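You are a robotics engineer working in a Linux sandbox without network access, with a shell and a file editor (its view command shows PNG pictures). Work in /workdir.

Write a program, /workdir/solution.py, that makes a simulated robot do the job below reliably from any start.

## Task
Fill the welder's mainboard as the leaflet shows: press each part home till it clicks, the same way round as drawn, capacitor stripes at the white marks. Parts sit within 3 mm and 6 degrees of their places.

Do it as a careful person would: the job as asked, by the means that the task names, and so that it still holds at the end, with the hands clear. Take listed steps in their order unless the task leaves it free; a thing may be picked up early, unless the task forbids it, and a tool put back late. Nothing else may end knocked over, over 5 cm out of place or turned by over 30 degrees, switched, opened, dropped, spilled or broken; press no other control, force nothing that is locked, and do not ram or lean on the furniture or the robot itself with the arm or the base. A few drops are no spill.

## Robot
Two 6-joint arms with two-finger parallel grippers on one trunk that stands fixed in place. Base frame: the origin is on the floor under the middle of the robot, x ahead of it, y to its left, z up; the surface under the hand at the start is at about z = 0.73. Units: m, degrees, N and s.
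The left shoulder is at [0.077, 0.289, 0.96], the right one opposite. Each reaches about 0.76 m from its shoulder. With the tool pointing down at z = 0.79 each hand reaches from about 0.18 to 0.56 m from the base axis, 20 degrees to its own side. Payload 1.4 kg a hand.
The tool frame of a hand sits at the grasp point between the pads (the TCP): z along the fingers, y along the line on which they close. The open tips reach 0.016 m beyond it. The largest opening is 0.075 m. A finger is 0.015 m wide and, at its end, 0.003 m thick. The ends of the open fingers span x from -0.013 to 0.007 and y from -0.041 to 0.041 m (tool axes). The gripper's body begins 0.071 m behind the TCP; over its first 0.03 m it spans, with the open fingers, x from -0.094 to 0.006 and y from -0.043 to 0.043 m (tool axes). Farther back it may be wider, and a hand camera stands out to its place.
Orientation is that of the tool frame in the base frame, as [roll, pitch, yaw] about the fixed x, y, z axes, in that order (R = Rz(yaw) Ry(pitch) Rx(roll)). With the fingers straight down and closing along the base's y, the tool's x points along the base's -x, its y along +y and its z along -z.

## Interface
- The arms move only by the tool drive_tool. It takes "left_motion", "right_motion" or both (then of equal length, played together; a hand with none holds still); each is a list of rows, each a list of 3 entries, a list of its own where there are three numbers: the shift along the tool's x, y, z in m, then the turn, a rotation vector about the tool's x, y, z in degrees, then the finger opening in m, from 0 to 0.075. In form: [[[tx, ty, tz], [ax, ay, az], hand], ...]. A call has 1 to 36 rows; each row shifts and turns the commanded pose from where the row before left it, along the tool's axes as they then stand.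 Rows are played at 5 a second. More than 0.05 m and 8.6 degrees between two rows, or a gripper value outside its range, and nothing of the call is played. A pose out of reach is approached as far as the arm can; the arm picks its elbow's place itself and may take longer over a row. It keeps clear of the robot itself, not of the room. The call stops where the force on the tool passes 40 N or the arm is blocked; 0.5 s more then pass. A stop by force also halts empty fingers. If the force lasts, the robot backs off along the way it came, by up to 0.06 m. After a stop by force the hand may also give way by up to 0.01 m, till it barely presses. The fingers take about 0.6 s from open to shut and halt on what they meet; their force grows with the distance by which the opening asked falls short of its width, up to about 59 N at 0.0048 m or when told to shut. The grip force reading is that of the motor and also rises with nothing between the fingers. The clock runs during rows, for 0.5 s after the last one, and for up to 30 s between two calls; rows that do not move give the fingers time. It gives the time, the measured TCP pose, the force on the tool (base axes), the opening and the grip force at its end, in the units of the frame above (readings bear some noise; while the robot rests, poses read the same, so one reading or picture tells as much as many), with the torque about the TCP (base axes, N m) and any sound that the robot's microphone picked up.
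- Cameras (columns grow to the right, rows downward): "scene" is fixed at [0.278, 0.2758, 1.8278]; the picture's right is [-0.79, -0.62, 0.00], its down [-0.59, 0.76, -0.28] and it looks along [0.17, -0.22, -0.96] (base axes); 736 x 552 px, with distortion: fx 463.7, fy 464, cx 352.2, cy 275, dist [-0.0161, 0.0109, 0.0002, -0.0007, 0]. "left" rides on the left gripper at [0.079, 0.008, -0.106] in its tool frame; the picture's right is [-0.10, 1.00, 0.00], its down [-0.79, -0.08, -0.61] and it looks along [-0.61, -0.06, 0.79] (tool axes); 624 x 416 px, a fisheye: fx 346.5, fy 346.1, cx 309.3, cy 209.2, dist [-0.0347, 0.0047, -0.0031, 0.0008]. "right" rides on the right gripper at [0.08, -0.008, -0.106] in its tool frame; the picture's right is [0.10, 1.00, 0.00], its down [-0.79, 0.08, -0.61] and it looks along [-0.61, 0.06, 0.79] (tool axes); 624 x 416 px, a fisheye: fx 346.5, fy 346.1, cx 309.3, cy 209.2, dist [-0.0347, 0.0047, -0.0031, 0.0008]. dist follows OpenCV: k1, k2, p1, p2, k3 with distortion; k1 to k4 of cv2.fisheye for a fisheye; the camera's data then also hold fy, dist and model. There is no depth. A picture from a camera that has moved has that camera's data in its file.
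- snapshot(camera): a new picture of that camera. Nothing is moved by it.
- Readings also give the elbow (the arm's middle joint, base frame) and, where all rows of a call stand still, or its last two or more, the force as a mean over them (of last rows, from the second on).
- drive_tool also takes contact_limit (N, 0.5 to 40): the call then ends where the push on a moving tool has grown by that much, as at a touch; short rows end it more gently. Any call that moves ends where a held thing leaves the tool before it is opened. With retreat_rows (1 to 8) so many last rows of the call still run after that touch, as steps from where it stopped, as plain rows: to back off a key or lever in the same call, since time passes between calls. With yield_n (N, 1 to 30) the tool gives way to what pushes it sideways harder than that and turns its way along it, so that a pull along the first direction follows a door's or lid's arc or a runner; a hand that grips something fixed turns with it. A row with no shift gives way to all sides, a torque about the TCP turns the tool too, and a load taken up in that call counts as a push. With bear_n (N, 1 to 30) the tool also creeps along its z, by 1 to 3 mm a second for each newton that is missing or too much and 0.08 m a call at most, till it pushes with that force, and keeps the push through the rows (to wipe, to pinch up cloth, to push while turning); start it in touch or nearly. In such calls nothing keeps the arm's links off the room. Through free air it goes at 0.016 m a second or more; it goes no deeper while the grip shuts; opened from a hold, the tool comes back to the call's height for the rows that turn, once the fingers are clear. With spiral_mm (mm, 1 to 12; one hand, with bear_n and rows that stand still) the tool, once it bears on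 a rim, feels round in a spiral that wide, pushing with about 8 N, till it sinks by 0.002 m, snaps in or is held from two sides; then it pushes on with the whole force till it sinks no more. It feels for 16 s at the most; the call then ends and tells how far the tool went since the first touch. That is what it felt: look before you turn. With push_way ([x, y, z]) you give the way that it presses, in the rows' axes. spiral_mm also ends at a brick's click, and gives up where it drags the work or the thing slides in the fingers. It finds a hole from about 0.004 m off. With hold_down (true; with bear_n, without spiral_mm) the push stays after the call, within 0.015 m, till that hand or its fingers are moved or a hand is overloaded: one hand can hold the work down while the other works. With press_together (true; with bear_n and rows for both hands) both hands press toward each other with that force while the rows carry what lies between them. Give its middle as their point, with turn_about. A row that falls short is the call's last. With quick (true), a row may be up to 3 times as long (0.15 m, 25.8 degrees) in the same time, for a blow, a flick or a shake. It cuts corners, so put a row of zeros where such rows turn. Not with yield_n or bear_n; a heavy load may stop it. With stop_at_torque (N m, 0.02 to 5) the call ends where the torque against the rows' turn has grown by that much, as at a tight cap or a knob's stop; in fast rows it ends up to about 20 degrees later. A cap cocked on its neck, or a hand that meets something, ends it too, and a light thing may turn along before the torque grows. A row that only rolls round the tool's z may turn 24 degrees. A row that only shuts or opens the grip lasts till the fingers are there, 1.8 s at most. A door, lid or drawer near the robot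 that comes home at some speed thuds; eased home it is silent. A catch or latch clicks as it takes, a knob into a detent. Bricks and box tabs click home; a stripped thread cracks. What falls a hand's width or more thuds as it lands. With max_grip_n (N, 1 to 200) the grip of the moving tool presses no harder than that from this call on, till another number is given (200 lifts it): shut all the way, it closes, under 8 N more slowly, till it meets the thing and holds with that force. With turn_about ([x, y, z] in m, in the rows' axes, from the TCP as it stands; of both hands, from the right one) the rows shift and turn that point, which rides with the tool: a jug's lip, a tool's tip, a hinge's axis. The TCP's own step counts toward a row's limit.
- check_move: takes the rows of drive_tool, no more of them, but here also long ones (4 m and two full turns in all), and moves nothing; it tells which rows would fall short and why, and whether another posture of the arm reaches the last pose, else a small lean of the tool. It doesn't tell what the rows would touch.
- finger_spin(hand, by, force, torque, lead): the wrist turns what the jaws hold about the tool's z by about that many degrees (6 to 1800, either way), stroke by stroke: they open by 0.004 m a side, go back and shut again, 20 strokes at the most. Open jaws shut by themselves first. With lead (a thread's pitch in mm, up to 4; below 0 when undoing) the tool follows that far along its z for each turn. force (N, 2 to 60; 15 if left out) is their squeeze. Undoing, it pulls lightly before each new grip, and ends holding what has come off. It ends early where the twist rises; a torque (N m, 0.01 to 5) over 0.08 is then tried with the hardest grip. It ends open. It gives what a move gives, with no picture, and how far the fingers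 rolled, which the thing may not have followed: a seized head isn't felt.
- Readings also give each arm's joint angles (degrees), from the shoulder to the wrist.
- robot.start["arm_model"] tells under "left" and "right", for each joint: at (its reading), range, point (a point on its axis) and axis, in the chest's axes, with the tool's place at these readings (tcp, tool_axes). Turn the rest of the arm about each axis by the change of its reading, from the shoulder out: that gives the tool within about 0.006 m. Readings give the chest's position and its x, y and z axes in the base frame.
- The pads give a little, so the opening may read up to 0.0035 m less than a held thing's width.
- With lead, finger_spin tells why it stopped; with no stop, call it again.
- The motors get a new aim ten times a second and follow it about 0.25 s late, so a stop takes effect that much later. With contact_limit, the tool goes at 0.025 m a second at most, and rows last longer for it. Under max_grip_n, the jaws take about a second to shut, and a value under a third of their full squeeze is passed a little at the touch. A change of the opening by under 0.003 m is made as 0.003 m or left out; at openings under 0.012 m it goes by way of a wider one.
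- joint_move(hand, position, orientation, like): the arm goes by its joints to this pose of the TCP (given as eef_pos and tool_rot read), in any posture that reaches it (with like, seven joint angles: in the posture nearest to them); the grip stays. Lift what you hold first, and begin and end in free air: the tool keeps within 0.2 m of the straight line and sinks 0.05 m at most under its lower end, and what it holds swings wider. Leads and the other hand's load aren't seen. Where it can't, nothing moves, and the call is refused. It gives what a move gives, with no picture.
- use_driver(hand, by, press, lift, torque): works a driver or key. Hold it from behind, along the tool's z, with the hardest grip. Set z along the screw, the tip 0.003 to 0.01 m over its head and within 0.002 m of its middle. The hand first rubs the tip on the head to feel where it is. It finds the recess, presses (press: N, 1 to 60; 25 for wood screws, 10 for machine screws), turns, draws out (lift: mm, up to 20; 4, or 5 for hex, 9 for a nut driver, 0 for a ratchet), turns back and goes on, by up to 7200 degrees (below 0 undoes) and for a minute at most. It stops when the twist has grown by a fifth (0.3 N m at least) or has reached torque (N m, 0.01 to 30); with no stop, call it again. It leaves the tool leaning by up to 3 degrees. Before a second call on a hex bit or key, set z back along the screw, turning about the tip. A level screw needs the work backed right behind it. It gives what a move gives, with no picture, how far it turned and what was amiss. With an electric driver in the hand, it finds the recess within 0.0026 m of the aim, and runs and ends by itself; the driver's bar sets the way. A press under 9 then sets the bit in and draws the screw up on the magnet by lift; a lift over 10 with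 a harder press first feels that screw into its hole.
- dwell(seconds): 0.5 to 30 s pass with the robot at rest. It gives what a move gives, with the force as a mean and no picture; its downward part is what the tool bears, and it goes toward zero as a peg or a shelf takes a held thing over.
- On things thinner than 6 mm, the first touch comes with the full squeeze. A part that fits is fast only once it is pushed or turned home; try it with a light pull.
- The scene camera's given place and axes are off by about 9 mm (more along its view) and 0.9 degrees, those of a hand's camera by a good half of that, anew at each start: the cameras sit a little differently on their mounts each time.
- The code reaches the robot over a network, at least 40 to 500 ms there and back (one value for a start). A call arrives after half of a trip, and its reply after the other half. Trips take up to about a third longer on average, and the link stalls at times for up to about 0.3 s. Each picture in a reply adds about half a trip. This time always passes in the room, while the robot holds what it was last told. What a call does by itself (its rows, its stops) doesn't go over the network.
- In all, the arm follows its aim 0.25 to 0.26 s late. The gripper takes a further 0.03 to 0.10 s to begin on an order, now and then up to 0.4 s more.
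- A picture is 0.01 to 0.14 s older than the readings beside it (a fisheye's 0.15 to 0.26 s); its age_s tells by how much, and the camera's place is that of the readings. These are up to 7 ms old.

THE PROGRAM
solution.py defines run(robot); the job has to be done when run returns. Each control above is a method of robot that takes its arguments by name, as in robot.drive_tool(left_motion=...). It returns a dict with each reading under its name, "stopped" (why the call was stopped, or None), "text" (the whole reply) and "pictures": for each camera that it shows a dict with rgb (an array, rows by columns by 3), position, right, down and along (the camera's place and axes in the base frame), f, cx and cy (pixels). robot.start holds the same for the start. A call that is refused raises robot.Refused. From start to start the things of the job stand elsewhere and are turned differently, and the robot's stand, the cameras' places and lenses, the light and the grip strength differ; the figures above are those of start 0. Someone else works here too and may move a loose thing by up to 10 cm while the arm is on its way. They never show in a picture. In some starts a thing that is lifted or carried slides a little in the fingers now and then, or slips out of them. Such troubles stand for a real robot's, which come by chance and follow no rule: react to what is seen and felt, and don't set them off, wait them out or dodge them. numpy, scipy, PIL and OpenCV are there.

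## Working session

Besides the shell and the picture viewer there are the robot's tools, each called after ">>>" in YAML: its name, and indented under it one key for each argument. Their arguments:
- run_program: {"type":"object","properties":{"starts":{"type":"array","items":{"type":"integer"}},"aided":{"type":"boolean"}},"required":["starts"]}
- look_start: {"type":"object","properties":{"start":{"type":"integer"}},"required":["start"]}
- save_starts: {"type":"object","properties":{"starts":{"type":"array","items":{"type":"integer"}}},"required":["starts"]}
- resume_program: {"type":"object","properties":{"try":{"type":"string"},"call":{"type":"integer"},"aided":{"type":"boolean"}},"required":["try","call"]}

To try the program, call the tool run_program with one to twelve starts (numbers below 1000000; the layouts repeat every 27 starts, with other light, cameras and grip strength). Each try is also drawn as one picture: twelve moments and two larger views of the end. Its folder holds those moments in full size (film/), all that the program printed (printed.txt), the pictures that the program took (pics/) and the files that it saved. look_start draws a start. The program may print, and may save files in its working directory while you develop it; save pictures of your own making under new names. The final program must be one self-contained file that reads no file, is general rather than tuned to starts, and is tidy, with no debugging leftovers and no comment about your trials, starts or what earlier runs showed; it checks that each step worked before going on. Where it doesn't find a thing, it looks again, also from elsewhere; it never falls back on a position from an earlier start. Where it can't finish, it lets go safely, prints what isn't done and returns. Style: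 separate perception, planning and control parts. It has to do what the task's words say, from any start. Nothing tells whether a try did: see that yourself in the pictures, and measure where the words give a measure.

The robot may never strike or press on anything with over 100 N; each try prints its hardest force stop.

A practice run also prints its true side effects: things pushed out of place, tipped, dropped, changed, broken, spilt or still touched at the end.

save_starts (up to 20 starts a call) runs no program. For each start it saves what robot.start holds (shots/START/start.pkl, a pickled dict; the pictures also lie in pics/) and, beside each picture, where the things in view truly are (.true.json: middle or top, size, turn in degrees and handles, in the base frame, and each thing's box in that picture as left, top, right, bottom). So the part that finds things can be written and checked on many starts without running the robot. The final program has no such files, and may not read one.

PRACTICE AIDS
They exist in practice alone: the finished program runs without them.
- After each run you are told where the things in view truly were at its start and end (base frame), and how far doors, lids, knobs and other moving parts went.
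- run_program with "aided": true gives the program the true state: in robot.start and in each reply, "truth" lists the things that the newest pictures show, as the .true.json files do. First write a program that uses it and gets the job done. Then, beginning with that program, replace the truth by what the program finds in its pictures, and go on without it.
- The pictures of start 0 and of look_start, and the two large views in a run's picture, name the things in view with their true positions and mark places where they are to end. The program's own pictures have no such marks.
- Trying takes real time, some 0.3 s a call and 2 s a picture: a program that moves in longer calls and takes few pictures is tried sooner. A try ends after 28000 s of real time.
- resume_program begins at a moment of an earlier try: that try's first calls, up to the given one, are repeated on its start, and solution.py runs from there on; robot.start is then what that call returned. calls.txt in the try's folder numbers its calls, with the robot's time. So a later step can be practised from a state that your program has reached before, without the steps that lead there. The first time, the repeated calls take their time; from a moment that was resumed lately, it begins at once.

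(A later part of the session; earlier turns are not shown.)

>>> run_program:
  starts: [65,66,68,69,72,73,59,34,36,37,84,87]
  aided: true

```text
start 65: the program ran to its end; ended at 1118 s after 670 calls; force stops 0; side effects: none; picture: runs/022_start65/film.png
truly, at the start (base frame, m): bus capacitor middle [0.62, 0.242, 0.755], turned -62.0 degrees; bus capacitor middle [0.571, 0.347, 0.755], turned -104.0 degrees; bus capacitor middle [0.592, 0.415, 0.755], turned -102.0 degrees; bus capacitor middle [0.543, 0.486, 0.755], turned -55.0 degrees; auxiliary transformer middle [0.568, -0.196, 0.751], turned -88.0 degrees; mains choke middle [0.586, -0.28, 0.753], turned -73.0 degrees; plug-in relay middle [0.557, 0.245, 0.747], turned -65.0 degrees; plug-in relay middle [0.389, 0.245, 0.747], turned -64.0 degrees; diode bridge middle [0.334, 0.26, 0.739], turned -88.0 degrees; clip-on heat sink middle [0.418, -0.215, 0.748], turned -78.0 degrees; clip-on heat sink middle [0.465, -0.244, 0.748], turned -88.0 degrees; gate driver card middle [0.454, -0.361, 0.752], turned -72.0 degrees; gate driver card middle [0.578, -0.387, 0.752], turned -64.0 degrees; board fuse middle [0.5, 0.293, 0.735], turned -57.0 degrees; board fuse middle [0.476, 0.236, 0.735], turned -103.0 degrees; fuse cover middle [0.446, 0.445, 0.742], turned -80.0 degrees
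truly, at the end (base frame, m): bus capacitor middle [0.595, 0.158, 0.785], turned -90.0 degrees; bus capacitor middle [0.594, 0.002, 0.785], turned -91.0 degrees; bus capacitor middle [0.594, 0.054, 0.785], turned -90.0 degrees; bus capacitor middle [0.595, 0.106, 0.785], turned -90.0 degrees; auxiliary transformer middle [0.594, -0.058, 0.783], turned -91.0 degrees; mains choke middle [0.594, -0.118, 0.784], turned -91.0 degrees; plug-in relay middle [0.532, 0.112, 0.778], turned -90.0 degrees; plug-in relay middle [0.532, 0.16, 0.778], turned -90.0 degrees; diode bridge middle [0.532, 0.06, 0.771], turned -90.0 degrees; clip-on heat sink middle [0.532, 0.008, 0.778], turned -90.0 degrees; clip-on heat sink middle [0.532, -0.04, 0.778], turned -90.0 degrees; gate driver card middle [0.504, -0.106, 0.783], turned -91.0 degrees; gate driver card middle [0.544, -0.106, 0.783], turned -91.0 degrees; board fuse middle [0.482, 0.151, 0.772], turned -90.0 degrees; board fuse middle [0.455, 0.151, 0.771], turned -90.0 degrees; fuse cover middle [0.468, 0.15, 0.772], turned -90.0 degrees
All parts are seated.
cpu 112

start 66: the program ran to its end; ended at 1143 s after 664 calls; force stops 0; side effects: none; picture: runs/022_start66/film.png
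truly, at the start (base frame, m): bus capacitor middle [0.595, 0.271, 0.755], turned -63.0 degrees; bus capacitor middle [0.588, 0.362, 0.755], turned -93.0 degrees; bus capacitor middle [0.593, 0.425, 0.755], turned -61.0 degrees; bus capacitor middle [0.55, 0.491, 0.755], turned -75.0 degrees; auxiliary transformer middle [0.631, -0.199, 0.751], turned -104.0 degrees; mains choke middle [0.562, -0.255, 0.753], turned -82.0 degrees; plug-in relay middle [0.531, 0.231, 0.747], turned -86.0 degrees; plug-in relay middle [0.48, 0.345, 0.747], turned -82.0 degrees; diode bridge middle [0.338, 0.281, 0.739], turned -99.0 degrees; clip-on heat sink middle [0.448, -0.222, 0.748], turned -57.0 degrees; clip-on heat sink middle [0.614, -0.275, 0.748], turned -58.0 degrees; gate driver card middle [0.506, -0.331, 0.752], turned -94.0 degrees; gate driver card middle [0.545, -0.428, 0.752], turned -117.0 degrees; board fuse middle [0.314, 0.139, 0.735], turned -106.0 degrees; board fuse middle [0.444, 0.376, 0.735], turned -88.0 degrees; fuse cover middle [0.342, 0.399, 0.742], turned -96.0 degrees
truly, at the end (base frame, m): bus capacitor middle [0.594, 0.054, 0.785], turned -89.0 degrees; bus capacitor middle [0.594, 0.002, 0.785], turned -90.0 degrees; bus capacitor middle [0.595, 0.106, 0.785], turned -90.0 degrees; bus capacitor middle [0.595, 0.158, 0.785], turned -89.0 degrees; auxiliary transformer middle [0.594, -0.058, 0.783], turned -91.0 degrees; mains choke middle [0.594, -0.118, 0.784], turned -92.0 degrees; plug-in relay middle [0.532, 0.16, 0.778], turned -90.0 degrees; plug-in relay middle [0.532, 0.112, 0.778], turned -90.0 degrees; diode bridge middle [0.532, 0.06, 0.771], turned -90.0 degrees; clip-on heat sink middle [0.532, 0.008, 0.778], turned -90.0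 degrees; clip-on heat sink middle [0.532, -0.04, 0.778], turned -90.0 degrees; gate driver card middle [0.504, -0.106, 0.783], turned -90.0 degrees; gate driver card middle [0.544, -0.106, 0.783], turned -90.0 degrees; board fuse middle [0.482, 0.149, 0.771], turned -90.0 degrees; board fuse middle [0.455, 0.151, 0.771], turned -90.0 degrees; fuse cover middle [0.468, 0.15, 0.772], turned -90.0 degrees
All parts are seated.
cpu 116

start 68: the program ran to its end; ended at 1277 s after 707 calls; force stops 1, the hardest at 40 N; side effects: none; picture: runs/022_start68/film.png
truly, at the start (base frame, m): bus capacitor middle [0.669, 0.217, 0.755], turned -108.0 degrees; bus capacitor middle [0.65, 0.303, 0.755], turned -58.0 degrees; bus capacitor middle [0.633, 0.383, 0.755], turned -86.0 degrees; bus capacitor middle [0.522, 0.42, 0.755], turned -87.0 degrees; auxiliary transformer middle [0.6, -0.201, 0.751], turned -121.0 degrees; mains choke middle [0.633, -0.294, 0.753], turned -79.0 degrees; plug-in relay middle [0.577, 0.245, 0.747], turned -70.0 degrees; plug-in relay middle [0.367, 0.3, 0.747], turned -94.0 degrees; diode bridge middle [0.371, 0.399, 0.739], turned -76.0 degrees; clip-on heat sink middle [0.477, -0.235, 0.748], turned -97.0 degrees; clip-on heat sink middle [0.356, -0.166, 0.748], turned -94.0 degrees; gate driver card middle [0.425, -0.259, 0.752], turned -51.0 degrees; gate driver card middle [0.594, -0.301, 0.752], turned -86.0 degrees; board fuse middle [0.469, 0.255, 0.735], turned -71.0 degrees; board fuse middle [0.541, 0.359, 0.735], turned -100.0 degrees; fuse cover middle [0.429, 0.474, 0.742], turned -114.0 degrees
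truly, at the end (base frame, m): bus capacitor middle [0.594, 0.158, 0.785], turned -89.0 degrees; bus capacitor middle [0.594, 0.002, 0.785], turned -90.0 degrees; bus capacitor middle [0.595, 0.106, 0.785], turned -90.0 degrees; bus capacitor middle [0.594, 0.054, 0.785], turned -91.0 degrees; auxiliary transformer middle [0.594, -0.058, 0.783], turned -90.0 degrees; mains choke middle [0.594, -0.118, 0.784], turned -91.0 degrees; plug-in relay middle [0.532, 0.16, 0.778], turned -90.0 degrees; plug-in relay middle [0.532, 0.112, 0.778], turned -90.0 degrees; diode bridge middle [0.532, 0.06, 0.771], turned -90.0 degrees; clip-on heat sink middle [0.532, -0.04, 0.778], turned -90.0 degrees; clip-on heat sink middle [0.532, 0.008, 0.778], turned -90.0 degrees; gate driver card middle [0.544, -0.106, 0.783], turned -91.0 degrees; gate driver card middle [0.504, -0.106, 0.783], turned -91.0 degrees; board fuse middle [0.482, 0.151, 0.771], turned -90.0 degrees; board fuse middle [0.455, 0.151, 0.772], turned -90.0 degrees; fuse cover middle [0.468, 0.15, 0.772], turned -90.0 degrees
All parts are seated.
cpu 133

start 69: the program ran to its end; ended at 1294 s after 698 calls; force stops 0; side effects: none; picture: runs/022_start69/film.png
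truly, at the start (base frame, m): bus capacitor middle [0.628, 0.273, 0.755], turned -64.0 degrees; bus capacitor middle [0.626, 0.345, 0.755], turned -70.0 degrees; bus capacitor middle [0.562, 0.39, 0.755], turned -116.0 degrees; bus capacitor middle [0.53, 0.455, 0.755], turned -119.0 degrees; auxiliary transformer middle [0.532, -0.247, 0.751], turned -76.0 degrees; mains choke middle [0.599, -0.293, 0.753], turned -99.0 degrees; plug-in relay middle [0.558, 0.296, 0.747], turned -102.0 degrees; plug-in relay middle [0.497, 0.3, 0.747], turned -108.0 degrees; diode bridge middle [0.372, 0.41, 0.739], turned -94.0 degrees; clip-on heat sink middle [0.387, -0.214, 0.748], turned -81.0 degrees; clip-on heat sink middle [0.596, -0.221, 0.748], turned -124.0 degrees; gate driver card middle [0.607, -0.362, 0.752], turned -127.0 degrees; gate driver card middle [0.418, -0.284, 0.752], turned -99.0 degrees; board fuse middle [0.425, 0.27, 0.735], turned -128.0 degrees; board fuse middle [0.312, 0.243, 0.735], turned -107.0 degrees; fuse cover middle [0.45, 0.483, 0.742], turned -101.0 degrees
truly, at the end (base frame, m): bus capacitor middle [0.594, 0.054, 0.785], turned -90.0 degrees; bus capacitor middle [0.594, 0.106, 0.785], turned -90.0 degrees; bus capacitor middle [0.594, 0.002, 0.785], turned -90.0 degrees; bus capacitor middle [0.595, 0.158, 0.785], turned -90.0 degrees; auxiliary transformer middle [0.594, -0.058, 0.783], turned -91.0 degrees; mains choke middle [0.594, -0.118, 0.784], turned -92.0 degrees; plug-in relay middle [0.532, 0.16, 0.778], turned -90.0 degrees; plug-in relay middle [0.532, 0.112, 0.778], turned -90.0 degrees; diode bridge middle [0.532, 0.06, 0.771], turned -90.0 degrees; clip-on heat sink middle [0.532, 0.008, 0.778], turned -91.0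 degrees; clip-on heat sink middle [0.532, -0.04, 0.778], turned -90.0 degrees; gate driver card middle [0.504, -0.106, 0.783], turned -90.0 degrees; gate driver card middle [0.544, -0.106, 0.783], turned -90.0 degrees; board fuse middle [0.482, 0.151, 0.771], turned -90.0 degrees; board fuse middle [0.455, 0.151, 0.771], turned -90.0 degrees; fuse cover middle [0.468, 0.15, 0.772], turned -90.0 degrees
All parts are seated.
cpu 121

start 72: the program ran to its end; ended at 1096 s after 642 calls; force stops 0; side effects: none; picture: runs/022_start72/film.png
truly, at the start (base frame, m): bus capacitor middle [0.543, 0.26, 0.755], turned -106.0 degrees; bus capacitor middle [0.61, 0.351, 0.755], turned -58.0 degrees; bus capacitor middle [0.61, 0.425, 0.755], turned -119.0 degrees; bus capacitor middle [0.484, 0.404, 0.755], turned -75.0 degrees; auxiliary transformer middle [0.664, -0.214, 0.751], turned -93.0 degrees; mains choke middle [0.57, -0.238, 0.753], turned -94.0 degrees; plug-in relay middle [0.378, 0.172, 0.747], turned -129.0 degrees; plug-in relay middle [0.477, 0.32, 0.747], turned -98.0 degrees; diode bridge middle [0.32, 0.31, 0.739], turned -116.0 degrees; clip-on heat sink middle [0.52, -0.191, 0.748], turned -91.0 degrees; clip-on heat sink middle [0.509, -0.272, 0.748], turned -53.0 degrees; gate driver card middle [0.608, -0.3, 0.752], turned -77.0 degrees; gate driver card middle [0.585, -0.395, 0.752], turned -67.0 degrees; board fuse middle [0.491, 0.267, 0.735], turned -98.0 degrees; board fuse middle [0.54, 0.333, 0.735], turned -108.0 degrees; fuse cover middle [0.368, 0.498, 0.742], turned -102.0 degrees
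truly, at the end (base frame, m): bus capacitor middle [0.594, 0.054, 0.785], turned -90.0 degrees; bus capacitor middle [0.595, 0.106, 0.785], turned -90.0 degrees; bus capacitor middle [0.594, 0.158, 0.785], turned -89.0 degrees; bus capacitor middle [0.594, 0.002, 0.785], turned -90.0 degrees; auxiliary transformer middle [0.594, -0.058, 0.783], turned -91.0 degrees; mains choke middle [0.594, -0.118, 0.784], turned -90.0 degrees; plug-in relay middle [0.532, 0.16, 0.778], turned -90.0 degrees; plug-in relay middle [0.532, 0.112, 0.778], turned -90.0 degrees; diode bridge middle [0.532, 0.06, 0.771], turned -90.0 degrees; clip-on heat sink middle [0.532, -0.04, 0.778], turned -90.0 degrees; clip-on heat sink middle [0.532, 0.008, 0.778], turned -89.0 degrees; gate driver card middle [0.504, -0.106, 0.783], turned -91.0 degrees; gate driver card middle [0.544, -0.106, 0.783], turned -91.0 degrees; board fuse middle [0.455, 0.151, 0.772], turned -90.0 degrees; board fuse middle [0.482, 0.151, 0.772], turned -90.0 degrees; fuse cover middle [0.468, 0.15, 0.772], turned -90.0 degrees
All parts are seated.
cpu 97

start 73: the program ran to its end; ended at 1124 s after 663 calls; force stops 0; side effects: none; picture: runs/022_start73/film.png
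truly, at the start (base frame, m): bus capacitor middle [0.604, 0.255, 0.755], turned -57.0 degrees; bus capacitor middle [0.668, 0.324, 0.755], turned -127.0 degrees; bus capacitor middle [0.535, 0.324, 0.755], turned -86.0 degrees; bus capacitor middle [0.621, 0.454, 0.755], turned -65.0 degrees; auxiliary transformer middle [0.63, -0.245, 0.751], turned -118.0 degrees; mains choke middle [0.552, -0.31, 0.753], turned -107.0 degrees; plug-in relay middle [0.489, 0.241, 0.747], turned -126.0 degrees; plug-in relay middle [0.382, 0.278, 0.747], turned -75.0 degrees; diode bridge middle [0.304, 0.268, 0.739], turned -117.0 degrees; clip-on heat sink middle [0.489, -0.212, 0.748], turned -100.0 degrees; clip-on heat sink middle [0.495, -0.267, 0.748], turned -114.0 degrees; gate driver card middle [0.361, -0.362, 0.752], turned -53.0 degrees; gate driver card middle [0.431, -0.353, 0.752], turned -95.0 degrees; board fuse middle [0.293, 0.167, 0.735], turned -123.0 degrees; board fuse middle [0.379, 0.336, 0.735], turned -115.0 degrees; fuse cover middle [0.488, 0.527, 0.742], turned -123.0 degrees
truly, at the end (base frame, m): bus capacitor middle [0.594, 0.106, 0.785], turned -91.0 degrees; bus capacitor middle [0.594, 0.158, 0.785], turned -90.0 degrees; bus capacitor middle [0.594, 0.002, 0.785], turned -91.0 degrees; bus capacitor middle [0.594, 0.054, 0.785], turned -90.0 degrees; auxiliary transformer middle [0.594, -0.058, 0.783], turned -90.0 degrees; mains choke middle [0.594, -0.118, 0.784], turned -91.0 degrees; plug-in relay middle [0.532, 0.16, 0.778], turned -90.0 degrees; plug-in relay middle [0.532, 0.112, 0.778], turned -90.0 degrees; diode bridge middle [0.532, 0.06, 0.771], turned -90.0 degrees; clip-on heat sink middle [0.532, 0.008, 0.778], turned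 -90.0 degrees; clip-on heat sink middle [0.532, -0.04, 0.778], turned -90.0 degrees; gate driver card middle [0.544, -0.106, 0.783], turned -91.0 degrees; gate driver card middle [0.504, -0.106, 0.783], turned -91.0 degrees; board fuse middle [0.455, 0.151, 0.771], turned -90.0 degrees; board fuse middle [0.482, 0.151, 0.771], turned -90.0 degrees; fuse cover middle [0.468, 0.15, 0.772], turned -90.0 degrees
All parts are seated.
cpu 113

start 59: the program ran to its end; ended at 2755 s after 1272 calls; force stops 0; side effects: none; picture: runs/022_start59/film.png
truly, at the start (base frame, m): bus capacitor middle [0.579, 0.24, 0.755], turned -72.0 degrees; bus capacitor middle [0.586, 0.305, 0.755], turned -123.0 degrees; bus capacitor middle [0.547, 0.367, 0.755], turned -81.0 degrees; bus capacitor middle [0.563, 0.509, 0.755], turned -124.0 degrees; auxiliary transformer middle [0.65, -0.253, 0.751], turned -128.0 degrees; mains choke middle [0.578, -0.295, 0.753], turned -70.0 degrees; plug-in relay middle [0.504, 0.272, 0.747], turned -91.0 degrees; plug-in relay middle [0.47, 0.324, 0.747], turned -93.0 degrees; diode bridge middle [0.481, 0.398, 0.739], turned -114.0 degrees; clip-on heat sink middle [0.578, -0.202, 0.748], turned -128.0 degrees; clip-on heat sink middle [0.526, -0.295, 0.748], turned -97.0 degrees; gate driver card middle [0.464, -0.338, 0.752], turned -86.0 degrees; gate driver card middle [0.538, -0.433, 0.752], turned -89.0 degrees; board fuse middle [0.38, 0.273, 0.735], turned -129.0 degrees; board fuse middle [0.34, 0.335, 0.735], turned -99.0 degrees; fuse cover middle [0.385, 0.415, 0.742], turned -78.0 degrees
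truly, at the end (base frame, m): bus capacitor middle [0.579, 0.24, 0.755], turned -72.0 degrees; bus capacitor middle [0.595, 0.054, 0.785], turned -90.0 degrees; bus capacitor middle [0.594, 0.002, 0.785], turned -91.0 degrees; bus capacitor middle [0.563, 0.509, 0.755], turned -124.0 degrees; auxiliary transformer middle [0.647, -0.3, 0.751], turned -92.0 degrees; mains choke middle [0.578, -0.295, 0.753], turned -70.0 degrees; plug-in relay middle [0.532, 0.112, 0.778], turned -90.0 degrees; plug-in relay middle [0.532, 0.16, 0.778], turned -90.0 degrees; diode bridge middle [0.532, 0.06, 0.771], turned -90.0 degrees; clip-on heat sink middle [0.532, -0.3, 0.748], turned -50.0 degrees; clip-on heat sink middle [0.553, -0.325, 0.748], turned -8.0 degrees; gate driver card middle [0.466, -0.334, 0.752], turned -84.0 degrees; gate driver card middle [0.54, -0.411, 0.752], turned -93.0 degrees; board fuse middle [0.455, 0.151, 0.772], turned -90.0 degrees; board fuse middle [0.482, 0.151, 0.771], turned -90.0 degrees; fuse cover middle [0.468, 0.15, 0.772], turned -90.0 degrees
Not seated: X1, X2, Q1, Q2, G1, G2, L1, T1, C2, C1
cpu 518 C5:mishap:<run_path>.Dropped Q2:put:back

start 34: the program ran to its end; ended at 1321 s after 706 calls; force stops 3, the hardest at 40 N; side effects: none; picture: runs/022_start34/film.png
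truly, at the start (base frame, m): bus capacitor middle [0.564, 0.273, 0.755], turned -72.0 degrees; bus capacitor middle [0.619, 0.34, 0.755], turned -83.0 degrees; bus capacitor middle [0.524, 0.391, 0.755], turned -85.0 degrees; bus capacitor middle [0.572, 0.447, 0.755], turned -101.0 degrees; auxiliary transformer middle [0.611, -0.254, 0.751], turned -70.0 degrees; mains choke middle [0.551, -0.236, 0.753], turned -55.0 degrees; plug-in relay middle [0.39, 0.221, 0.747], turned -73.0 degrees; plug-in relay middle [0.471, 0.297, 0.747], turned -102.0 degrees; diode bridge middle [0.426, 0.399, 0.739], turned -68.0 degrees; clip-on heat sink middle [0.393, -0.201, 0.748], turned -66.0 degrees; clip-on heat sink middle [0.446, -0.2, 0.748], turned -72.0 degrees; gate driver card middle [0.546, -0.3, 0.752], turned -122.0 degrees; gate driver card middle [0.531, -0.382, 0.752], turned -71.0 degrees; board fuse middle [0.359, 0.159, 0.735], turned -117.0 degrees; board fuse middle [0.336, 0.317, 0.735], turned -99.0 degrees; fuse cover middle [0.499, 0.491, 0.742], turned -87.0 degrees
truly, at the end (base frame, m): bus capacitor middle [0.595, 0.054, 0.785], turned -90.0 degrees; bus capacitor middle [0.595, 0.106, 0.785], turned -90.0 degrees; bus capacitor middle [0.594, 0.002, 0.785], turned -90.0 degrees; bus capacitor middle [0.595, 0.158, 0.785], turned -89.0 degrees; auxiliary transformer middle [0.594, -0.058, 0.783], turned -90.0 degrees; mains choke middle [0.594, -0.118, 0.784], turned -91.0 degrees; plug-in relay middle [0.532, 0.16, 0.778], turned -90.0 degrees; plug-in relay middle [0.532, 0.112, 0.778], turned -89.0 degrees; diode bridge middle [0.532, 0.06, 0.771], turned -90.0 degrees; clip-on heat sink middle [0.532, 0.008, 0.778], turned -89.0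 degrees; clip-on heat sink middle [0.532, -0.04, 0.778], turned -90.0 degrees; gate driver card middle [0.504, -0.106, 0.783], turned -91.0 degrees; gate driver card middle [0.544, -0.106, 0.783], turned -91.0 degrees; board fuse middle [0.482, 0.151, 0.771], turned -90.0 degrees; board fuse middle [0.455, 0.151, 0.771], turned -90.0 degrees; fuse cover middle [0.468, 0.15, 0.772], turned -90.0 degrees
All parts are seated.
cpu 312 C6:put:back

start 36: the program ran to its end; ended at 1242 s after 686 calls; force stops 0; side effects: none; picture: runs/022_start36/film.png
truly, at the start (base frame, m): bus capacitor middle [0.62, 0.266, 0.755], turned -118.0 degrees; bus capacitor middle [0.676, 0.206, 0.755], turned -80.0 degrees; bus capacitor middle [0.503, 0.383, 0.755], turned -67.0 degrees; bus capacitor middle [0.575, 0.507, 0.755], turned -97.0 degrees; auxiliary transformer middle [0.624, -0.199, 0.751], turned -119.0 degrees; mains choke middle [0.609, -0.336, 0.753], turned -61.0 degrees; plug-in relay middle [0.402, 0.179, 0.747], turned -119.0 degrees; plug-in relay middle [0.575, 0.344, 0.747], turned -57.0 degrees; diode bridge middle [0.543, 0.268, 0.739], turned -107.0 degrees; clip-on heat sink middle [0.542, -0.256, 0.748], turned -114.0 degrees; clip-on heat sink middle [0.469, -0.302, 0.748], turned -86.0 degrees; gate driver card middle [0.416, -0.302, 0.752], turned -90.0 degrees; gate driver card middle [0.638, -0.401, 0.752], turned -110.0 degrees; board fuse middle [0.301, 0.134, 0.735], turned -60.0 degrees; board fuse middle [0.331, 0.3, 0.735], turned -118.0 degrees; fuse cover middle [0.501, 0.485, 0.742], turned -78.0 degrees
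truly, at the end (base frame, m): bus capacitor middle [0.594, 0.054, 0.785], turned -90.0 degrees; bus capacitor middle [0.594, 0.158, 0.785], turned -90.0 degrees; bus capacitor middle [0.594, 0.002, 0.785], turned -91.0 degrees; bus capacitor middle [0.595, 0.106, 0.785], turned -90.0 degrees; auxiliary transformer middle [0.594, -0.058, 0.783], turned -91.0 degrees; mains choke middle [0.594, -0.118, 0.784], turned -92.0 degrees; plug-in relay middle [0.532, 0.16, 0.778], turned -90.0 degrees; plug-in relay middle [0.532, 0.112, 0.778], turned -89.0 degrees; diode bridge middle [0.532, 0.06, 0.771], turned -91.0 degrees; clip-on heat sink middle [0.532, 0.008, 0.778], turned -90.0 degrees; clip-on heat sink middle [0.532, -0.04, 0.778], turned -90.0 degrees; gate driver card middle [0.544, -0.106, 0.783], turned -91.0 degrees; gate driver card middle [0.504, -0.106, 0.783], turned -91.0 degrees; board fuse middle [0.455, 0.151, 0.772], turned -90.0 degrees; board fuse middle [0.482, 0.151, 0.772], turned -90.0 degrees; fuse cover middle [0.468, 0.15, 0.772], turned -90.0 degrees
All parts are seated.
cpu 115 T1:mishap:<run_path>.Dropped

start 37: the program ran to its end; ended at 1165 s after 687 calls; force stops 0; side effects: none; picture: runs/022_start37/film.png
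truly, at the start (base frame, m): bus capacitor middle [0.629, 0.257, 0.755], turned -85.0 degrees; bus capacitor middle [0.57, 0.281, 0.755], turned -78.0 degrees; bus capacitor middle [0.583, 0.386, 0.755], turned -76.0 degrees; bus capacitor middle [0.521, 0.388, 0.755], turned -65.0 degrees; auxiliary transformer middle [0.632, -0.255, 0.751], turned -125.0 degrees; mains choke middle [0.591, -0.336, 0.753], turned -116.0 degrees; plug-in relay middle [0.41, 0.171, 0.747], turned -89.0 degrees; plug-in relay middle [0.516, 0.313, 0.747], turned -66.0 degrees; diode bridge middle [0.385, 0.348, 0.739], turned -108.0 degrees; clip-on heat sink middle [0.516, -0.232, 0.748], turned -74.0 degrees; clip-on heat sink middle [0.475, -0.248, 0.748], turned -88.0 degrees; gate driver card middle [0.419, -0.267, 0.752], turned -92.0 degrees; gate driver card middle [0.541, -0.329, 0.752], turned -111.0 degrees; board fuse middle [0.352, 0.176, 0.735], turned -102.0 degrees; board fuse middle [0.462, 0.312, 0.735], turned -71.0 degrees; fuse cover middle [0.56, 0.479, 0.742], turned -119.0 degrees
truly, at the end (base frame, m): bus capacitor middle [0.594, 0.106, 0.785], turned -91.0 degrees; bus capacitor middle [0.594, 0.158, 0.785], turned -90.0 degrees; bus capacitor middle [0.594, 0.054, 0.785], turned -91.0 degrees; bus capacitor middle [0.594, 0.002, 0.785], turned -91.0 degrees; auxiliary transformer middle [0.594, -0.058, 0.783], turned -91.0 degrees; mains choke middle [0.594, -0.118, 0.784], turned -92.0 degrees; plug-in relay middle [0.532, 0.16, 0.778], turned -91.0 degrees; plug-in relay middle [0.532, 0.112, 0.778], turned -90.0 degrees; diode bridge middle [0.532, 0.06, 0.771], turned -90.0 degrees; clip-on heat sink middle [0.532, -0.04, 0.778], turned -90.0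 degrees; clip-on heat sink middle [0.532, 0.008, 0.778], turned -90.0 degrees; gate driver card middle [0.544, -0.106, 0.783], turned -91.0 degrees; gate driver card middle [0.504, -0.106, 0.783], turned -91.0 degrees; board fuse middle [0.455, 0.151, 0.772], turned -90.0 degrees; board fuse middle [0.482, 0.151, 0.771], turned -90.0 degrees; fuse cover middle [0.468, 0.15, 0.772], turned -90.0 degrees
All parts are seated.
cpu 126

start 84: the program ran to its end; ended at 1363 s after 738 calls; force stops 1, the hardest at 40 N; side effects: none; picture: runs/022_start84/film.png
truly, at the start (base frame, m): bus capacitor middle [0.602, 0.265, 0.755], turned -125.0 degrees; bus capacitor middle [0.618, 0.353, 0.755], turned -55.0 degrees; bus capacitor middle [0.52, 0.38, 0.755], turned -73.0 degrees; bus capacitor middle [0.624, 0.474, 0.755], turned -106.0 degrees; auxiliary transformer middle [0.591, -0.248, 0.751], turned -112.0 degrees; mains choke middle [0.659, -0.327, 0.753], turned -88.0 degrees; plug-in relay middle [0.474, 0.259, 0.747], turned -62.0 degrees; plug-in relay middle [0.477, 0.323, 0.747], turned -83.0 degrees; diode bridge middle [0.31, 0.384, 0.739], turned -112.0 degrees; clip-on heat sink middle [0.381, -0.224, 0.748], turned -64.0 degrees; clip-on heat sink middle [0.433, -0.271, 0.748], turned -68.0 degrees; gate driver card middle [0.528, -0.266, 0.752], turned -111.0 degrees; gate driver card middle [0.571, -0.369, 0.752], turned -89.0 degrees; board fuse middle [0.52, 0.279, 0.735], turned -67.0 degrees; board fuse middle [0.402, 0.356, 0.735], turned -67.0 degrees; fuse cover middle [0.519, 0.449, 0.742], turned -87.0 degrees
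truly, at the end (base frame, m): bus capacitor middle [0.594, 0.054, 0.785], turned -88.0 degrees; bus capacitor middle [0.594, 0.106, 0.785], turned -90.0 degrees; bus capacitor middle [0.594, 0.002, 0.785], turned -92.0 degrees; bus capacitor middle [0.595, 0.158, 0.785], turned -90.0 degrees; auxiliary transformer middle [0.594, -0.058, 0.783], turned -90.0 degrees; mains choke middle [0.594, -0.118, 0.784], turned -91.0 degrees; plug-in relay middle [0.532, 0.16, 0.778], turned -90.0 degrees; plug-in relay middle [0.532, 0.112, 0.778], turned -90.0 degrees; diode bridge middle [0.532, 0.06, 0.771], turned -90.0 degrees; clip-on heat sink middle [0.532, -0.04, 0.778], turned -90.0 degrees; clip-on heat sink middle [0.532, 0.008, 0.778], turned -90.0 degrees; gate driver card middle [0.504, -0.106, 0.783], turned -91.0 degrees; gate driver card middle [0.544, -0.106, 0.783], turned -91.0 degrees; board fuse middle [0.455, 0.151, 0.772], turned -90.0 degrees; board fuse middle [0.482, 0.151, 0.771], turned -90.0 degrees; fuse cover middle [0.468, 0.15, 0.772], turned -90.0 degrees
All parts are seated.
cpu 171 D1:mishap:<run_path>.Dropped

start 87: the program ran to its end; ended at 1184 s after 678 calls; force stops 0; side effects: none; picture: runs/022_start87/film.png
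truly, at the start (base frame, m): bus capacitor middle [0.606, 0.257, 0.755], turned -110.0 degrees; bus capacitor middle [0.56, 0.353, 0.755], turned -73.0 degrees; bus capacitor middle [0.502, 0.405, 0.755], turned -87.0 degrees; bus capacitor middle [0.584, 0.498, 0.755], turned -80.0 degrees; auxiliary transformer middle [0.541, -0.247, 0.751], turned -100.0 degrees; mains choke middle [0.603, -0.23, 0.753], turned -113.0 degrees; plug-in relay middle [0.503, 0.227, 0.747], turned -90.0 degrees; plug-in relay middle [0.478, 0.287, 0.747], turned -117.0 degrees; diode bridge middle [0.542, 0.286, 0.739], turned -122.0 degrees; clip-on heat sink middle [0.42, -0.25, 0.748], turned -83.0 degrees; clip-on heat sink middle [0.595, -0.31, 0.748], turned -100.0 degrees; gate driver card middle [0.465, -0.292, 0.752], turned -71.0 degrees; gate driver card middle [0.467, -0.365, 0.752], turned -113.0 degrees; board fuse middle [0.346, 0.152, 0.735], turned -54.0 degrees; board fuse middle [0.413, 0.344, 0.735], turned -102.0 degrees; fuse cover middle [0.378, 0.479, 0.742], turned -114.0 degrees
truly, at the end (base frame, m): bus capacitor middle [0.595, 0.106, 0.785], turned -89.0 degrees; bus capacitor middle [0.594, 0.054, 0.785], turned -91.0 degrees; bus capacitor middle [0.594, 0.002, 0.785], turned -90.0 degrees; bus capacitor middle [0.595, 0.158, 0.785], turned -89.0 degrees; auxiliary transformer middle [0.594, -0.058, 0.783], turned -91.0 degrees; mains choke middle [0.594, -0.118, 0.784], turned -90.0 degrees; plug-in relay middle [0.532, 0.16, 0.778], turned -90.0 degrees; plug-in relay middle [0.532, 0.112, 0.778], turned -89.0 degrees; diode bridge middle [0.532, 0.06, 0.771], turned -90.0 degrees; clip-on heat sink middle [0.532, 0.008, 0.778], turned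 -89.0 degrees; clip-on heat sink middle [0.532, -0.04, 0.778], turned -90.0 degrees; gate driver card middle [0.544, -0.106, 0.783], turned -91.0 degrees; gate driver card middle [0.504, -0.106, 0.783], turned -91.0 degrees; board fuse middle [0.455, 0.151, 0.771], turned -90.0 degrees; board fuse middle [0.482, 0.151, 0.771], turned -90.0 degrees; fuse cover middle [0.468, 0.15, 0.772], turned -90.0 degrees
All parts are seated.
cpu 113 C6:put:back
```

```bash
cd /workdir/runs; grep -E "RESULT|PLAN|search|regrasp|EASED|crosswise|set down|SLIP|missing" 022_start59/say.txt | cut -c1-230 | head -120
```

```text
  33 missing {'bridge': -3}
  33 PLAN F1 left tilt 10 side -1 cost 0.0 [0.329 0.342 0.732] 
  57 RESULT F1 0
  59 PLAN F2 left tilt 10 side -1 cost 0.0 [0.372 0.281 0.732] 
  83 RESULT F2 0
  85 PLAN F1 F2 left tilt 20 side -1 cost 0.0 [0.376 0.424 0.731] 
 109 RESULT F1 F2 0
 111 PLAN D1 left tilt 25 side -1 cost 0.1 [0.468 0.409 0.734] 
 138 RESULT D1 0
 140 PLAN K2 left tilt 20 side -1 cost 0.0 [0.498 0.281 0.729] 
 171 RESULT K2 0
 173 PLAN K1 left tilt 20 side -1 cost 0.0 [0.461 0.336 0.731] 
 203 RESULT K1 0
 205 PLAN X1 right tilt 25 side -1 cost 0.2 [ 0.428 -0.317  0.731] 
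 221 PLAN X1 right tilt 30 side -1 cost 2.0 [ 0.426 -0.312  0.729] 
 231 PLAN X1 right tilt 35 side -1 cost 4.1 [ 0.427 -0.311  0.727] 
 241 PLAN X1 right tilt 30 side -1 cost 6.5 [ 0.428 -0.311  0.726] 
 251 PLAN X1 right tilt 20 side -1 cost 7.8 [ 0.429 -0.311  0.727] 
 264 PLAN X1 right tilt 25 side -1 cost 9.1 [ 0.429 -0.31   0.729] 
 274 PLAN X1 right tilt 40 side -1 cost 11.3 [ 0.429 -0.31   0.728] 
 284 PLAN X1 right tilt 35 side -1 cost 13.1 [ 0.43  -0.31   0.725] 
 295 PLAN X1 right tilt 30 side -1 cost 15.5 [ 0.429 -0.31   0.727] 
 305 PLAN X2 right tilt 0 side 1 cost 2.4 [ 0.31  -0.395  0.733] 
 315 PLAN X2 right tilt 5 side 1 cost 4.9 [ 0.31  -0.397  0.731] 
 326 PLAN X2 right tilt 0 side 1 cost 7.1 [ 0.31  -0.398  0.731] 
 337 PLAN X2 right tilt 5 side 1 cost 9.3 [ 0.31  -0.396  0.731] 
 347 PLAN X2 right tilt 0 side 1 cost 11.6 [ 0.31  -0.396  0.73 ] 
 357 PLAN X2 right tilt 5 side 1 cost 13.9 [ 0.309 -0.396  0.73 ] 
 367 PLAN X2 right tilt 0 side 1 cost 16.1 [ 0.309 -0.396  0.73 ] 
 377 PLAN X2 right tilt 5 side 1 cost 18.4 [ 0.309 -0.396  0.73 ] 
 387 PLAN X2 right tilt 0 side 1 cost 20.5 [ 0.309 -0.395  0.729] 
 397 PLAN C5 right tilt 30 side 1 cost 0.6 [ 0.39  -0.208  0.727] 
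 400 PLAN C5 right tilt 30 side 1 cost 4.3 [ 0.35  -0.163  0.726] 
 439 RESULT C5 mishap <run_path>.Dropped
 448 search left (0.46, 0.05, 0.94, 0, 5) [('snubber/2', array([0.493, 0.079, 0.761]), 96, 0.95)]
 448 PLAN C5 right tilt 30 side 0 cost 6.5 [0.493 0.079 0.761] DETOUR snubber/2 h6 -> snubber/2 [0.36 0.08] h122 t30
 465 PLAN C5 left tilt 20 side 0 cost 7.8 [0.494 0.082 0.76 ] DETOUR snubber/2 h6 -> snubber/2 [0.36 0.08] h-118 t20
 487 set down [-0.  -1.   2.3 -0.1  0.  -0.2] p0.92 -0.2 [-1.1, 1.0, 1.9]
 489 PLAN C5 right tilt 0 side 0 cost 3.0 [ 0.344 -0.247  0.727] DETOUR snubber h4 -> snubber [ 0.36 -0.04] h2 t0
 508 set down [-0.7  0.4  4.  -0.   0.   0.1] p0.58 1.6 [0.2, 0.6, 0.9]
 510 PLAN C5 left tilt 20 side -1 cost 0.0 [ 0.359 -0.04   0.728] 
 515 PLAN C5 left tilt 20 side -1 cost 0.0 [ 0.36  -0.051  0.73 ] 
 543 RESULT C5 0
 545 PLAN C6 right tilt 40 side 0 cost 0.7 [0.358 0.089 0.728] DETOUR snubber/2 h62 -> snubber [0.36 0.04] h152 t-45
 565 set down [ 3.   2.3  5.6 -0.  -1.2  0.3] p0.58 1.6 [-0.1, 0.0, 0.4]
 572 search left (0.33, 0.08, 0.95, 0, 0) [('snubber', array([0.361, 0.048, 0.73 ]), -118, 0.96)]
 572 PLAN C6 left tilt 20 side -1 cost 0.0 [0.361 0.048 0.73 ] 
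 601 RESULT C6 0
 603 PLAN Q1 right tilt 25 side -1 cost 0.4 [ 0.59  -0.185  0.723] 
 616 PLAN Q1 right tilt 30 side -1 cost 2.0 [ 0.537 -0.271  0.726] 
 627 PLAN Q1 right tilt 35 side -1 cost 4.1 [ 0.536 -0.272  0.725] 
 640 PLAN Q1 right tilt 25 side -1 cost 6.5 [ 0.583 -0.181  0.725] 
 650 PLAN Q1 right tilt 30 side -1 cost 8.0 [ 0.538 -0.282  0.726] 
 661 PLAN Q1 right tilt 40 side -1 cost 10.1 [ 0.536 -0.283  0.725] 
 664 PLAN Q1 right tilt 40 side -1 cost 10.1 [ 0.547 -0.296  0.724] 
 676 PLAN Q1 right tilt 35 side -1 cost 11.6 [ 0.546 -0.297  0.725] 
 679 PLAN Q1 right tilt 25 side -1 cost 12.4 [ 0.579 -0.189  0.726] 
 690 PLAN Q2 right tilt 20 side -1 cost 0.1 [ 0.581 -0.189  0.725] 
 741 RESULT Q2 put back
 748 set down [ 2.5  1.  -1.8  0.1 -0.6 -0.1] p0.57 -0.6 [-3.0, -0.7, 0.8]
 750 PLAN Q2 right tilt 25 side -1 cost 1.6 [ 0.522 -0.239  0.727] 
 752 PLAN Q2 right tilt 25 side -1 cost 1.6 [ 0.523 -0.247  0.724] 
 762 PLAN Q2 right tilt 30 side -1 cost 3.5 [ 0.522 -0.247  0.724] 
 772 PLAN Q2 right tilt 35 side -1 cost 5.7 [ 0.526 -0.254  0.724] 
 782 PLAN Q2 right tilt 40 side -1 cost 9.0 [ 0.528 -0.261  0.724] 
 794 PLAN Q2 right tilt 0 side 0 cost 8.5 [ 0.529 -0.267  0.723] DETOUR heat_sink h106 -> heat_sink [ 0.36 -0.08] h92 t0
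 797 PLAN Q2 right tilt 30 side 0 cost 13.6 [ 0.544 -0.278  0.726] DETOUR heat_sink h-48 -> heat_sink [ 0.36 -0.08] h-63 t30
 809 PLAN Q2 right tilt 40 side 0 cost 14.0 [ 0.544 -0.276  0.724] DETOUR heat_sink h-48 -> heat_sink [ 0.36 -0.12] h-63 t40
 820 PLAN G1 right tilt 25 side 1 cost 0.1 [ 0.476 -0.312  0.729] 
 831 PLAN G1 right tilt 30 side -1 cost 2.0 [ 0.555 -0.408  0.724] 
 844 PLAN G1 right tilt 35 side -1 cost 4.1 [ 0.553 -0.408  0.725] 
 854 PLAN G1 right tilt 25 side 1 cost 6.1 [ 0.553 -0.408  0.725] 
 864 PLAN G1 right tilt 20 side 1 cost 7.8 [ 0.473 -0.319  0.729] 
 874 PLAN G1 right tilt 30 side -1 cost 9.5 [ 0.476 -0.315  0.726] 
 884 PLAN G1 right tilt 40 side -1 cost 11.0 [ 0.555 -0.408  0.723] 
 898 PLAN G1 right tilt 35 side -1 cost 13.1 [ 0.553 -0.408  0.724] 
 908 PLAN G1 right tilt 25 side 1 cost 15.1 [ 0.553 -0.408  0.725] 
 918 PLAN G2 right tilt 20 side -1 cost 0.0 [ 0.473 -0.317  0.728] 
 928 PLAN G2 right tilt 25 side -1 cost 1.6 [ 0.475 -0.315  0.725] 
 939 PLAN G2 right tilt 15 side 1 cost 3.2 [ 0.476 -0.315  0.725] 
 949 PLAN G2 right tilt 30 side -1 cost 5.0 [ 0.478 -0.326  0.726] 
 952 PLAN G2 right tilt 30 side -1 cost 5.0 [ 0.555 -0.408  0.723] 
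 962 PLAN G2 right tilt 35 side -1 cost 7.1 [ 0.553 -0.408  0.725] 
 972 PLAN G2 right tilt 20 side -1 cost 9.0 [ 0.554 -0.409  0.724] 
 982 PLAN G2 right tilt 25 side -1 cost 10.6 [ 0.554 -0.408  0.725] 
 995 PLAN G2 right tilt 15 side 1 cost 12.2 [ 0.554 -0.401  0.725] 
1005 PLAN L1 right tilt 20 side 0 cost 4.0 [ 0.587 -0.267  0.727] DETOUR choke h-68 -> choke [ 0.56 -0.2 ] h-63 t20
1015 PLAN L1 right tilt 20 side 0 cost 6.1 [ 0.589 -0.266  0.728] DETOUR choke h22 -> choke [ 0.56 -0.2 ] h2 t20
1025 PLAN L1 right tilt 30 side 0 cost 9.5 [ 0.586 -0.27   0.729] DETOUR choke h22 -> choke [ 0.56 -0.2 ] h2 t30
1038 PLAN L1 right tilt 20 side 0 cost 11.3 [ 0.588 -0.27   0.725] DETOUR choke h24 -> choke [ 0.56 -0.2 ] h2 t20
1048 PLAN L1 right tilt 40 side 0 cost 10.9 [ 0.586 -0.271  0.728] DETOUR choke h-67 -> choke [ 0.56 -0.2 ] h-63 t40
1060 PLAN L1 right tilt 30 side 0 cost 13.7 [ 0.589 -0.267  0.726] DETOUR choke h22 -> choke [ 0.56 -0.2 ] h2 t30
1071 PLAN L1 right tilt 40 side 0 cost 15.4 [ 0.588 -0.269  0.725] DETOUR choke h26 -> choke [ 0.56 -0.2 ] h2 t40
1083 PLAN L1 right tilt 20 side 0 cost 16.7 [ 0.591 -0.269  0.724] DETOUR choke h26 -> choke [ 0.56 -0.2 ] h2 t20
1094 PLAN L1 right tilt 30 side 0 cost 16.7 [ 0.587 -0.27   0.727] DETOUR choke h-66 -> choke [ 0.56 -0.2 ] h-63 t30
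1107 PLAN T1 right tilt 35 side 1 cost 1.1 [ 0.54  -0.523  0.724] 
1110 PLAN T1 right tilt 35 side 1 cost 1.4 [ 0.661 -0.224  0.723] 
1121 PLAN T1 right tilt 35 side 1 cost 4.5 [ 0.66  -0.223  0.725] 
1133 PLAN T1 right tilt 30 side 1 cost 6.2 [ 0.659 -0.229  0.725] 
1147 PLAN T1 right tilt 30 side 1 cost 7.9 [ 0.656 -0.237  0.725] 
1161 PLAN T1 right tilt 30 side 1 cost 10.9 [ 0.655 -0.244  0.725] 
1174 PLAN T1 right tilt 30 side 1 cost 14.1 [ 0.654 -0.249  0.725] 
1186 PLAN T1 right tilt 35 side 1 cost 14.4 [ 0.654 -0.255  0.724] 
1197 PLAN T1 right tilt 40 side -1 cost 15.7 [ 0.654 -0.26   0.725] 
1208 PLAN C4 left tilt 40 side 0 cost 2.7 [0.539 0.396 0.728] 
1236 RESULT C4 0
1238 PLAN C3 left tilt 35 side 0 cost 1.5 [0.576 0.33  0.726] 
1267 RESULT C3 0
```

View /workdir/runs/022_start59/film.png

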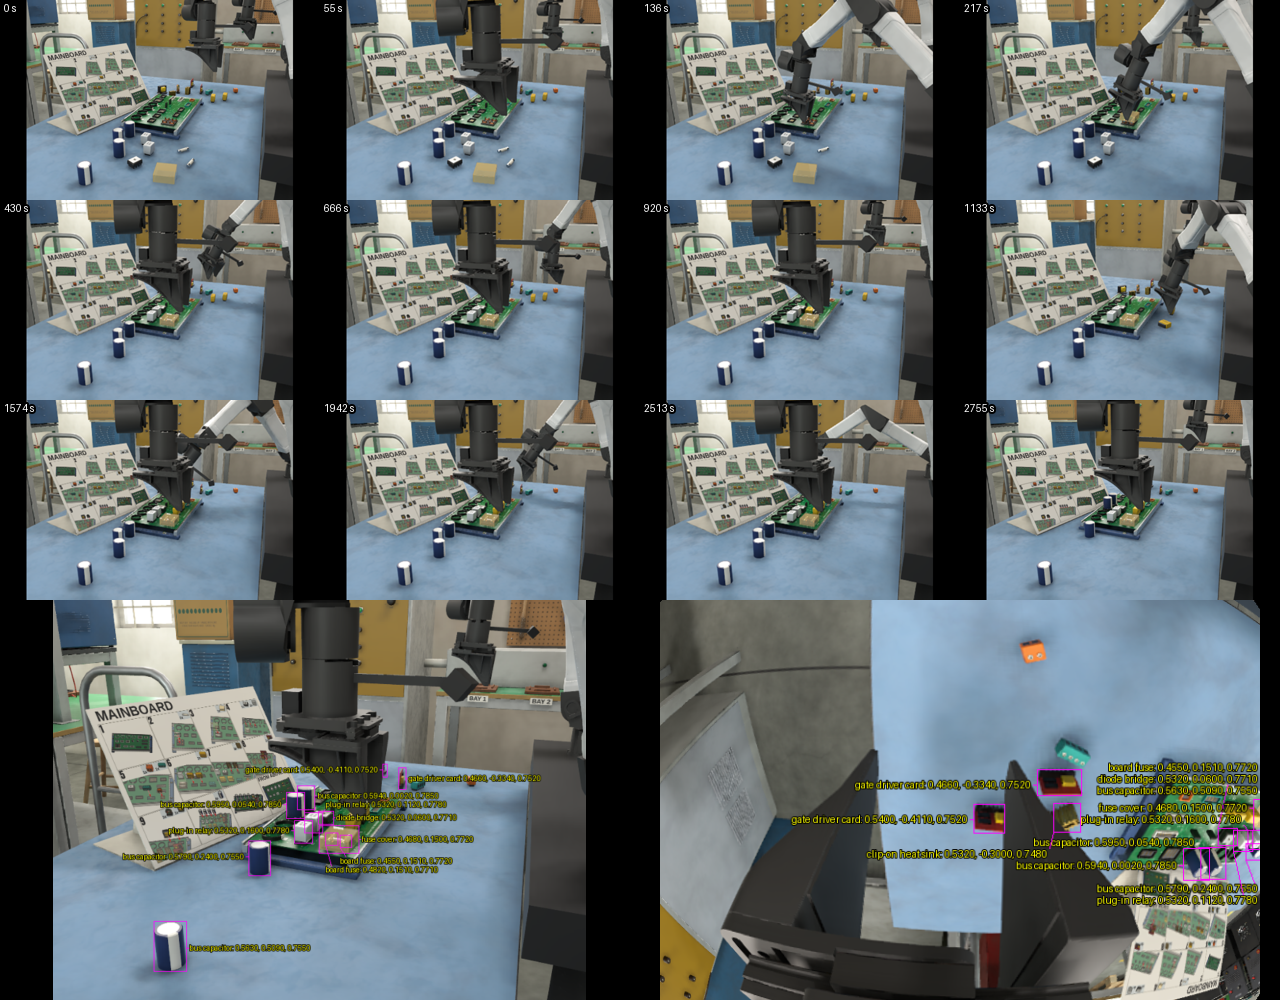

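```bash
cd /workdir/runs; sed -n '/^ 205 PLAN/,/^ 251 PLAN/p' 022_start59/say.txt | cut -c1-200; sed -n '/^ 397 PLAN/,/^ 448 PLAN/p' 022_start59/say.txt | cut -c1-200; head -3 022_start59/say.txt
```

```text
 205 PLAN X1 right tilt 25 side -1 cost 0.2 [ 0.428 -0.317  0.731] 
 210 look True True [] [-2.4  3.6 -2.9 -0.4  0.8 -0.2] 0.86
 212 down [  0.7   1.9 -20.    0.1  -0.2   0.3] [ 0.6 -0.1 -1.   0.4  2.4  0.4] 0.89
 215 down [-0.4  1.2 -4.8  0.   0.   0.2] [-0.4 -0.1  0.1  0.5  2.8 -0.5] 0.89
 220 shut 0.0 43.0 [ 1.7  0.6  1.4 -0.4 -0.6  0.1]
 221 PLAN X1 right tilt 30 side -1 cost 2.0 [ 0.426 -0.312  0.729] 
 224 look True True [] [ 1.6 -0.2  0.9  0.1  1.7  0.2] 0.85
 226 down [ -0.6  -0.3 -21.1  -0.3  -0.    0.1] [ 0.1  0.2 -1.5  0.3  2.5 -0. ] 0.9
 228 down [ 0.2  0.3 -1.8 -0.1 -0.1  0.1] [-1.3  0.1 -0.1  0.6  3.5 -0.4] 0.9
 230 shut 0.0 43.0 [ 0.3  0.1 -0.3 -0.2 -0.3 -0.2]
 231 PLAN X1 right tilt 35 side -1 cost 4.1 [ 0.427 -0.311  0.727] 
 234 look True True [('card', array([ 0.513, -0.439,  0.73 ]))] [1.3 0.4 1.9 0.7 1.6 1.1] 0.85
 236 down [  1.1  -0.  -21.2   0.2  -0.1  -0.1] [ 0.2 -1.  -2.1  0.3  2.8 -1.3] 0.92
 238 down [ 1.8  0.4 -3.   0.1 -0.2 -0.1] [-0.4  0.1 -0.1  0.1  2.8 -1. ] 0.9
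 240 shut 0.0 43.0 [-0.7  1.1 -1.  -0.3  0.5 -0.1]
 241 PLAN X1 right tilt 30 side -1 cost 6.5 [ 0.428 -0.311  0.726] 
 244 look True True [] [0.4 0.8 2.7 0.2 1.7 1.7] 0.87
 246 down [  0.3  -0.  -21.   -0.2  -0.2  -0. ] [ 0.5 -0.6 -1.3  0.3  2.5 -0.2] 0.91
 248 down [ 0.2  1.  -3.8  0.2  0.1 -0. ] [-0.9 -0.3 -0.1  0.5  3.4 -0.9] 0.91
 250 shut 0.0 43.0 [-0.1  0.4  0.3 -0.5 -0.   0.3]
 251 PLAN X1 right tilt 20 side -1 cost 7.8 [ 0.429 -0.311  0.727] 
 397 PLAN C5 right tilt 30 side 1 cost 0.6 [ 0.39  -0.208  0.727] 
 400 look False False [('snubber', array([ 0.35 , -0.163,  0.726]))] [0. 0. 0. 0. 0. 0.] 0.96
 400 PLAN C5 right tilt 30 side 1 cost 4.3 [ 0.35  -0.163  0.726] 
 403 look True True [('bridge', array([ 0.496, -0.231,  0.728]))] [ 1.6  0.3 -0.3  0.2 -0.6 -0.4] 0.87
 405 down [ -0.8   0.9 -31.7   0.1   0.2   0.2] [0.6 0.4 0.  0.2 0.7 1. ] 0.83
 407 down [ 0.2 -0.3 -4.1 -0.1 -0.1 -0.2] [-0.8  0.9 -0.2  0.3  2.6  0.5] 0.83
 409 shut 38.4 40.0 [-1.1 -0.1 -0.5 -0.2 -0.1 -0.2]
 414 hover  [-3.5 -2.5 26.4] [-9.5  1.3  2. ] b0.71 p0.60 0.9  
 416 hover  [-5.3 -2.4 15.4] [-9.8  4.5  0.1] b0.71 p0.37 2.6  
 417 aim    [-4.6 -3.6  9.5] [-10.2   4.2   0.1]   
 419 touch  [-3.8 -3.2  9.1] [-10.2   4.1   0. ]   
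 422 sweep  [25.7 27.7  1.9] [-8.   2.5 -3.1] b0.68 p0.38 2.3  
 423 end    [25.9 27.7  1.7] [-8.   2.5 -3. ] b0.69 p0.38 2.2  
 428 hover  [-5.  -4.2 24.1] [-9.9  0.2 -0.4] b0.71 p0.51 2.0  
 430 hover  [-3.3 -6.3  8.2] [-10.4   4.4  -0.4] b0.70 p0.41 2.0  
 433 aim    [-6.1 -5.4  9. ] [-9.8  4.4  0.1]   
 435 touch  [-6.7 -5.3  7.4] [-9.7  4.4  0.1]   
 438 sweep  [-7.3  0.4  4.3] [-10.3   8.4   0.1] b0.71 p0.31 2.0  
 439 !! stopped in row 7 (right hand): the held thing left the tool; the commanded pose is now the measured one [] 
 439 RESULT C5 mishap <run_path>.Dropped
 447 out of step [ 0.1 -1.3  1.6  1.4 -0.1 -0. ]
 448 search left (0.46, 0.05, 0.94, 0, 5) [('snubber/2', array([0.493, 0.079, 0.761]), 96, 0.95)]
 448 PLAN C5 right tilt 30 side 0 cost 6.5 [0.493 0.079 0.761] DETOUR snubber/2 h6 -> snubber/2 [0.36 0.08] h122 t30
  33 missing {'bridge': -3}
  33 PLAN F1 left tilt 10 side -1 cost 0.0 [0.329 0.342 0.732] 
  35 look True True [] [ 2.3  0.1  0.4 -0.   0.2 -0.3] 0.83
```

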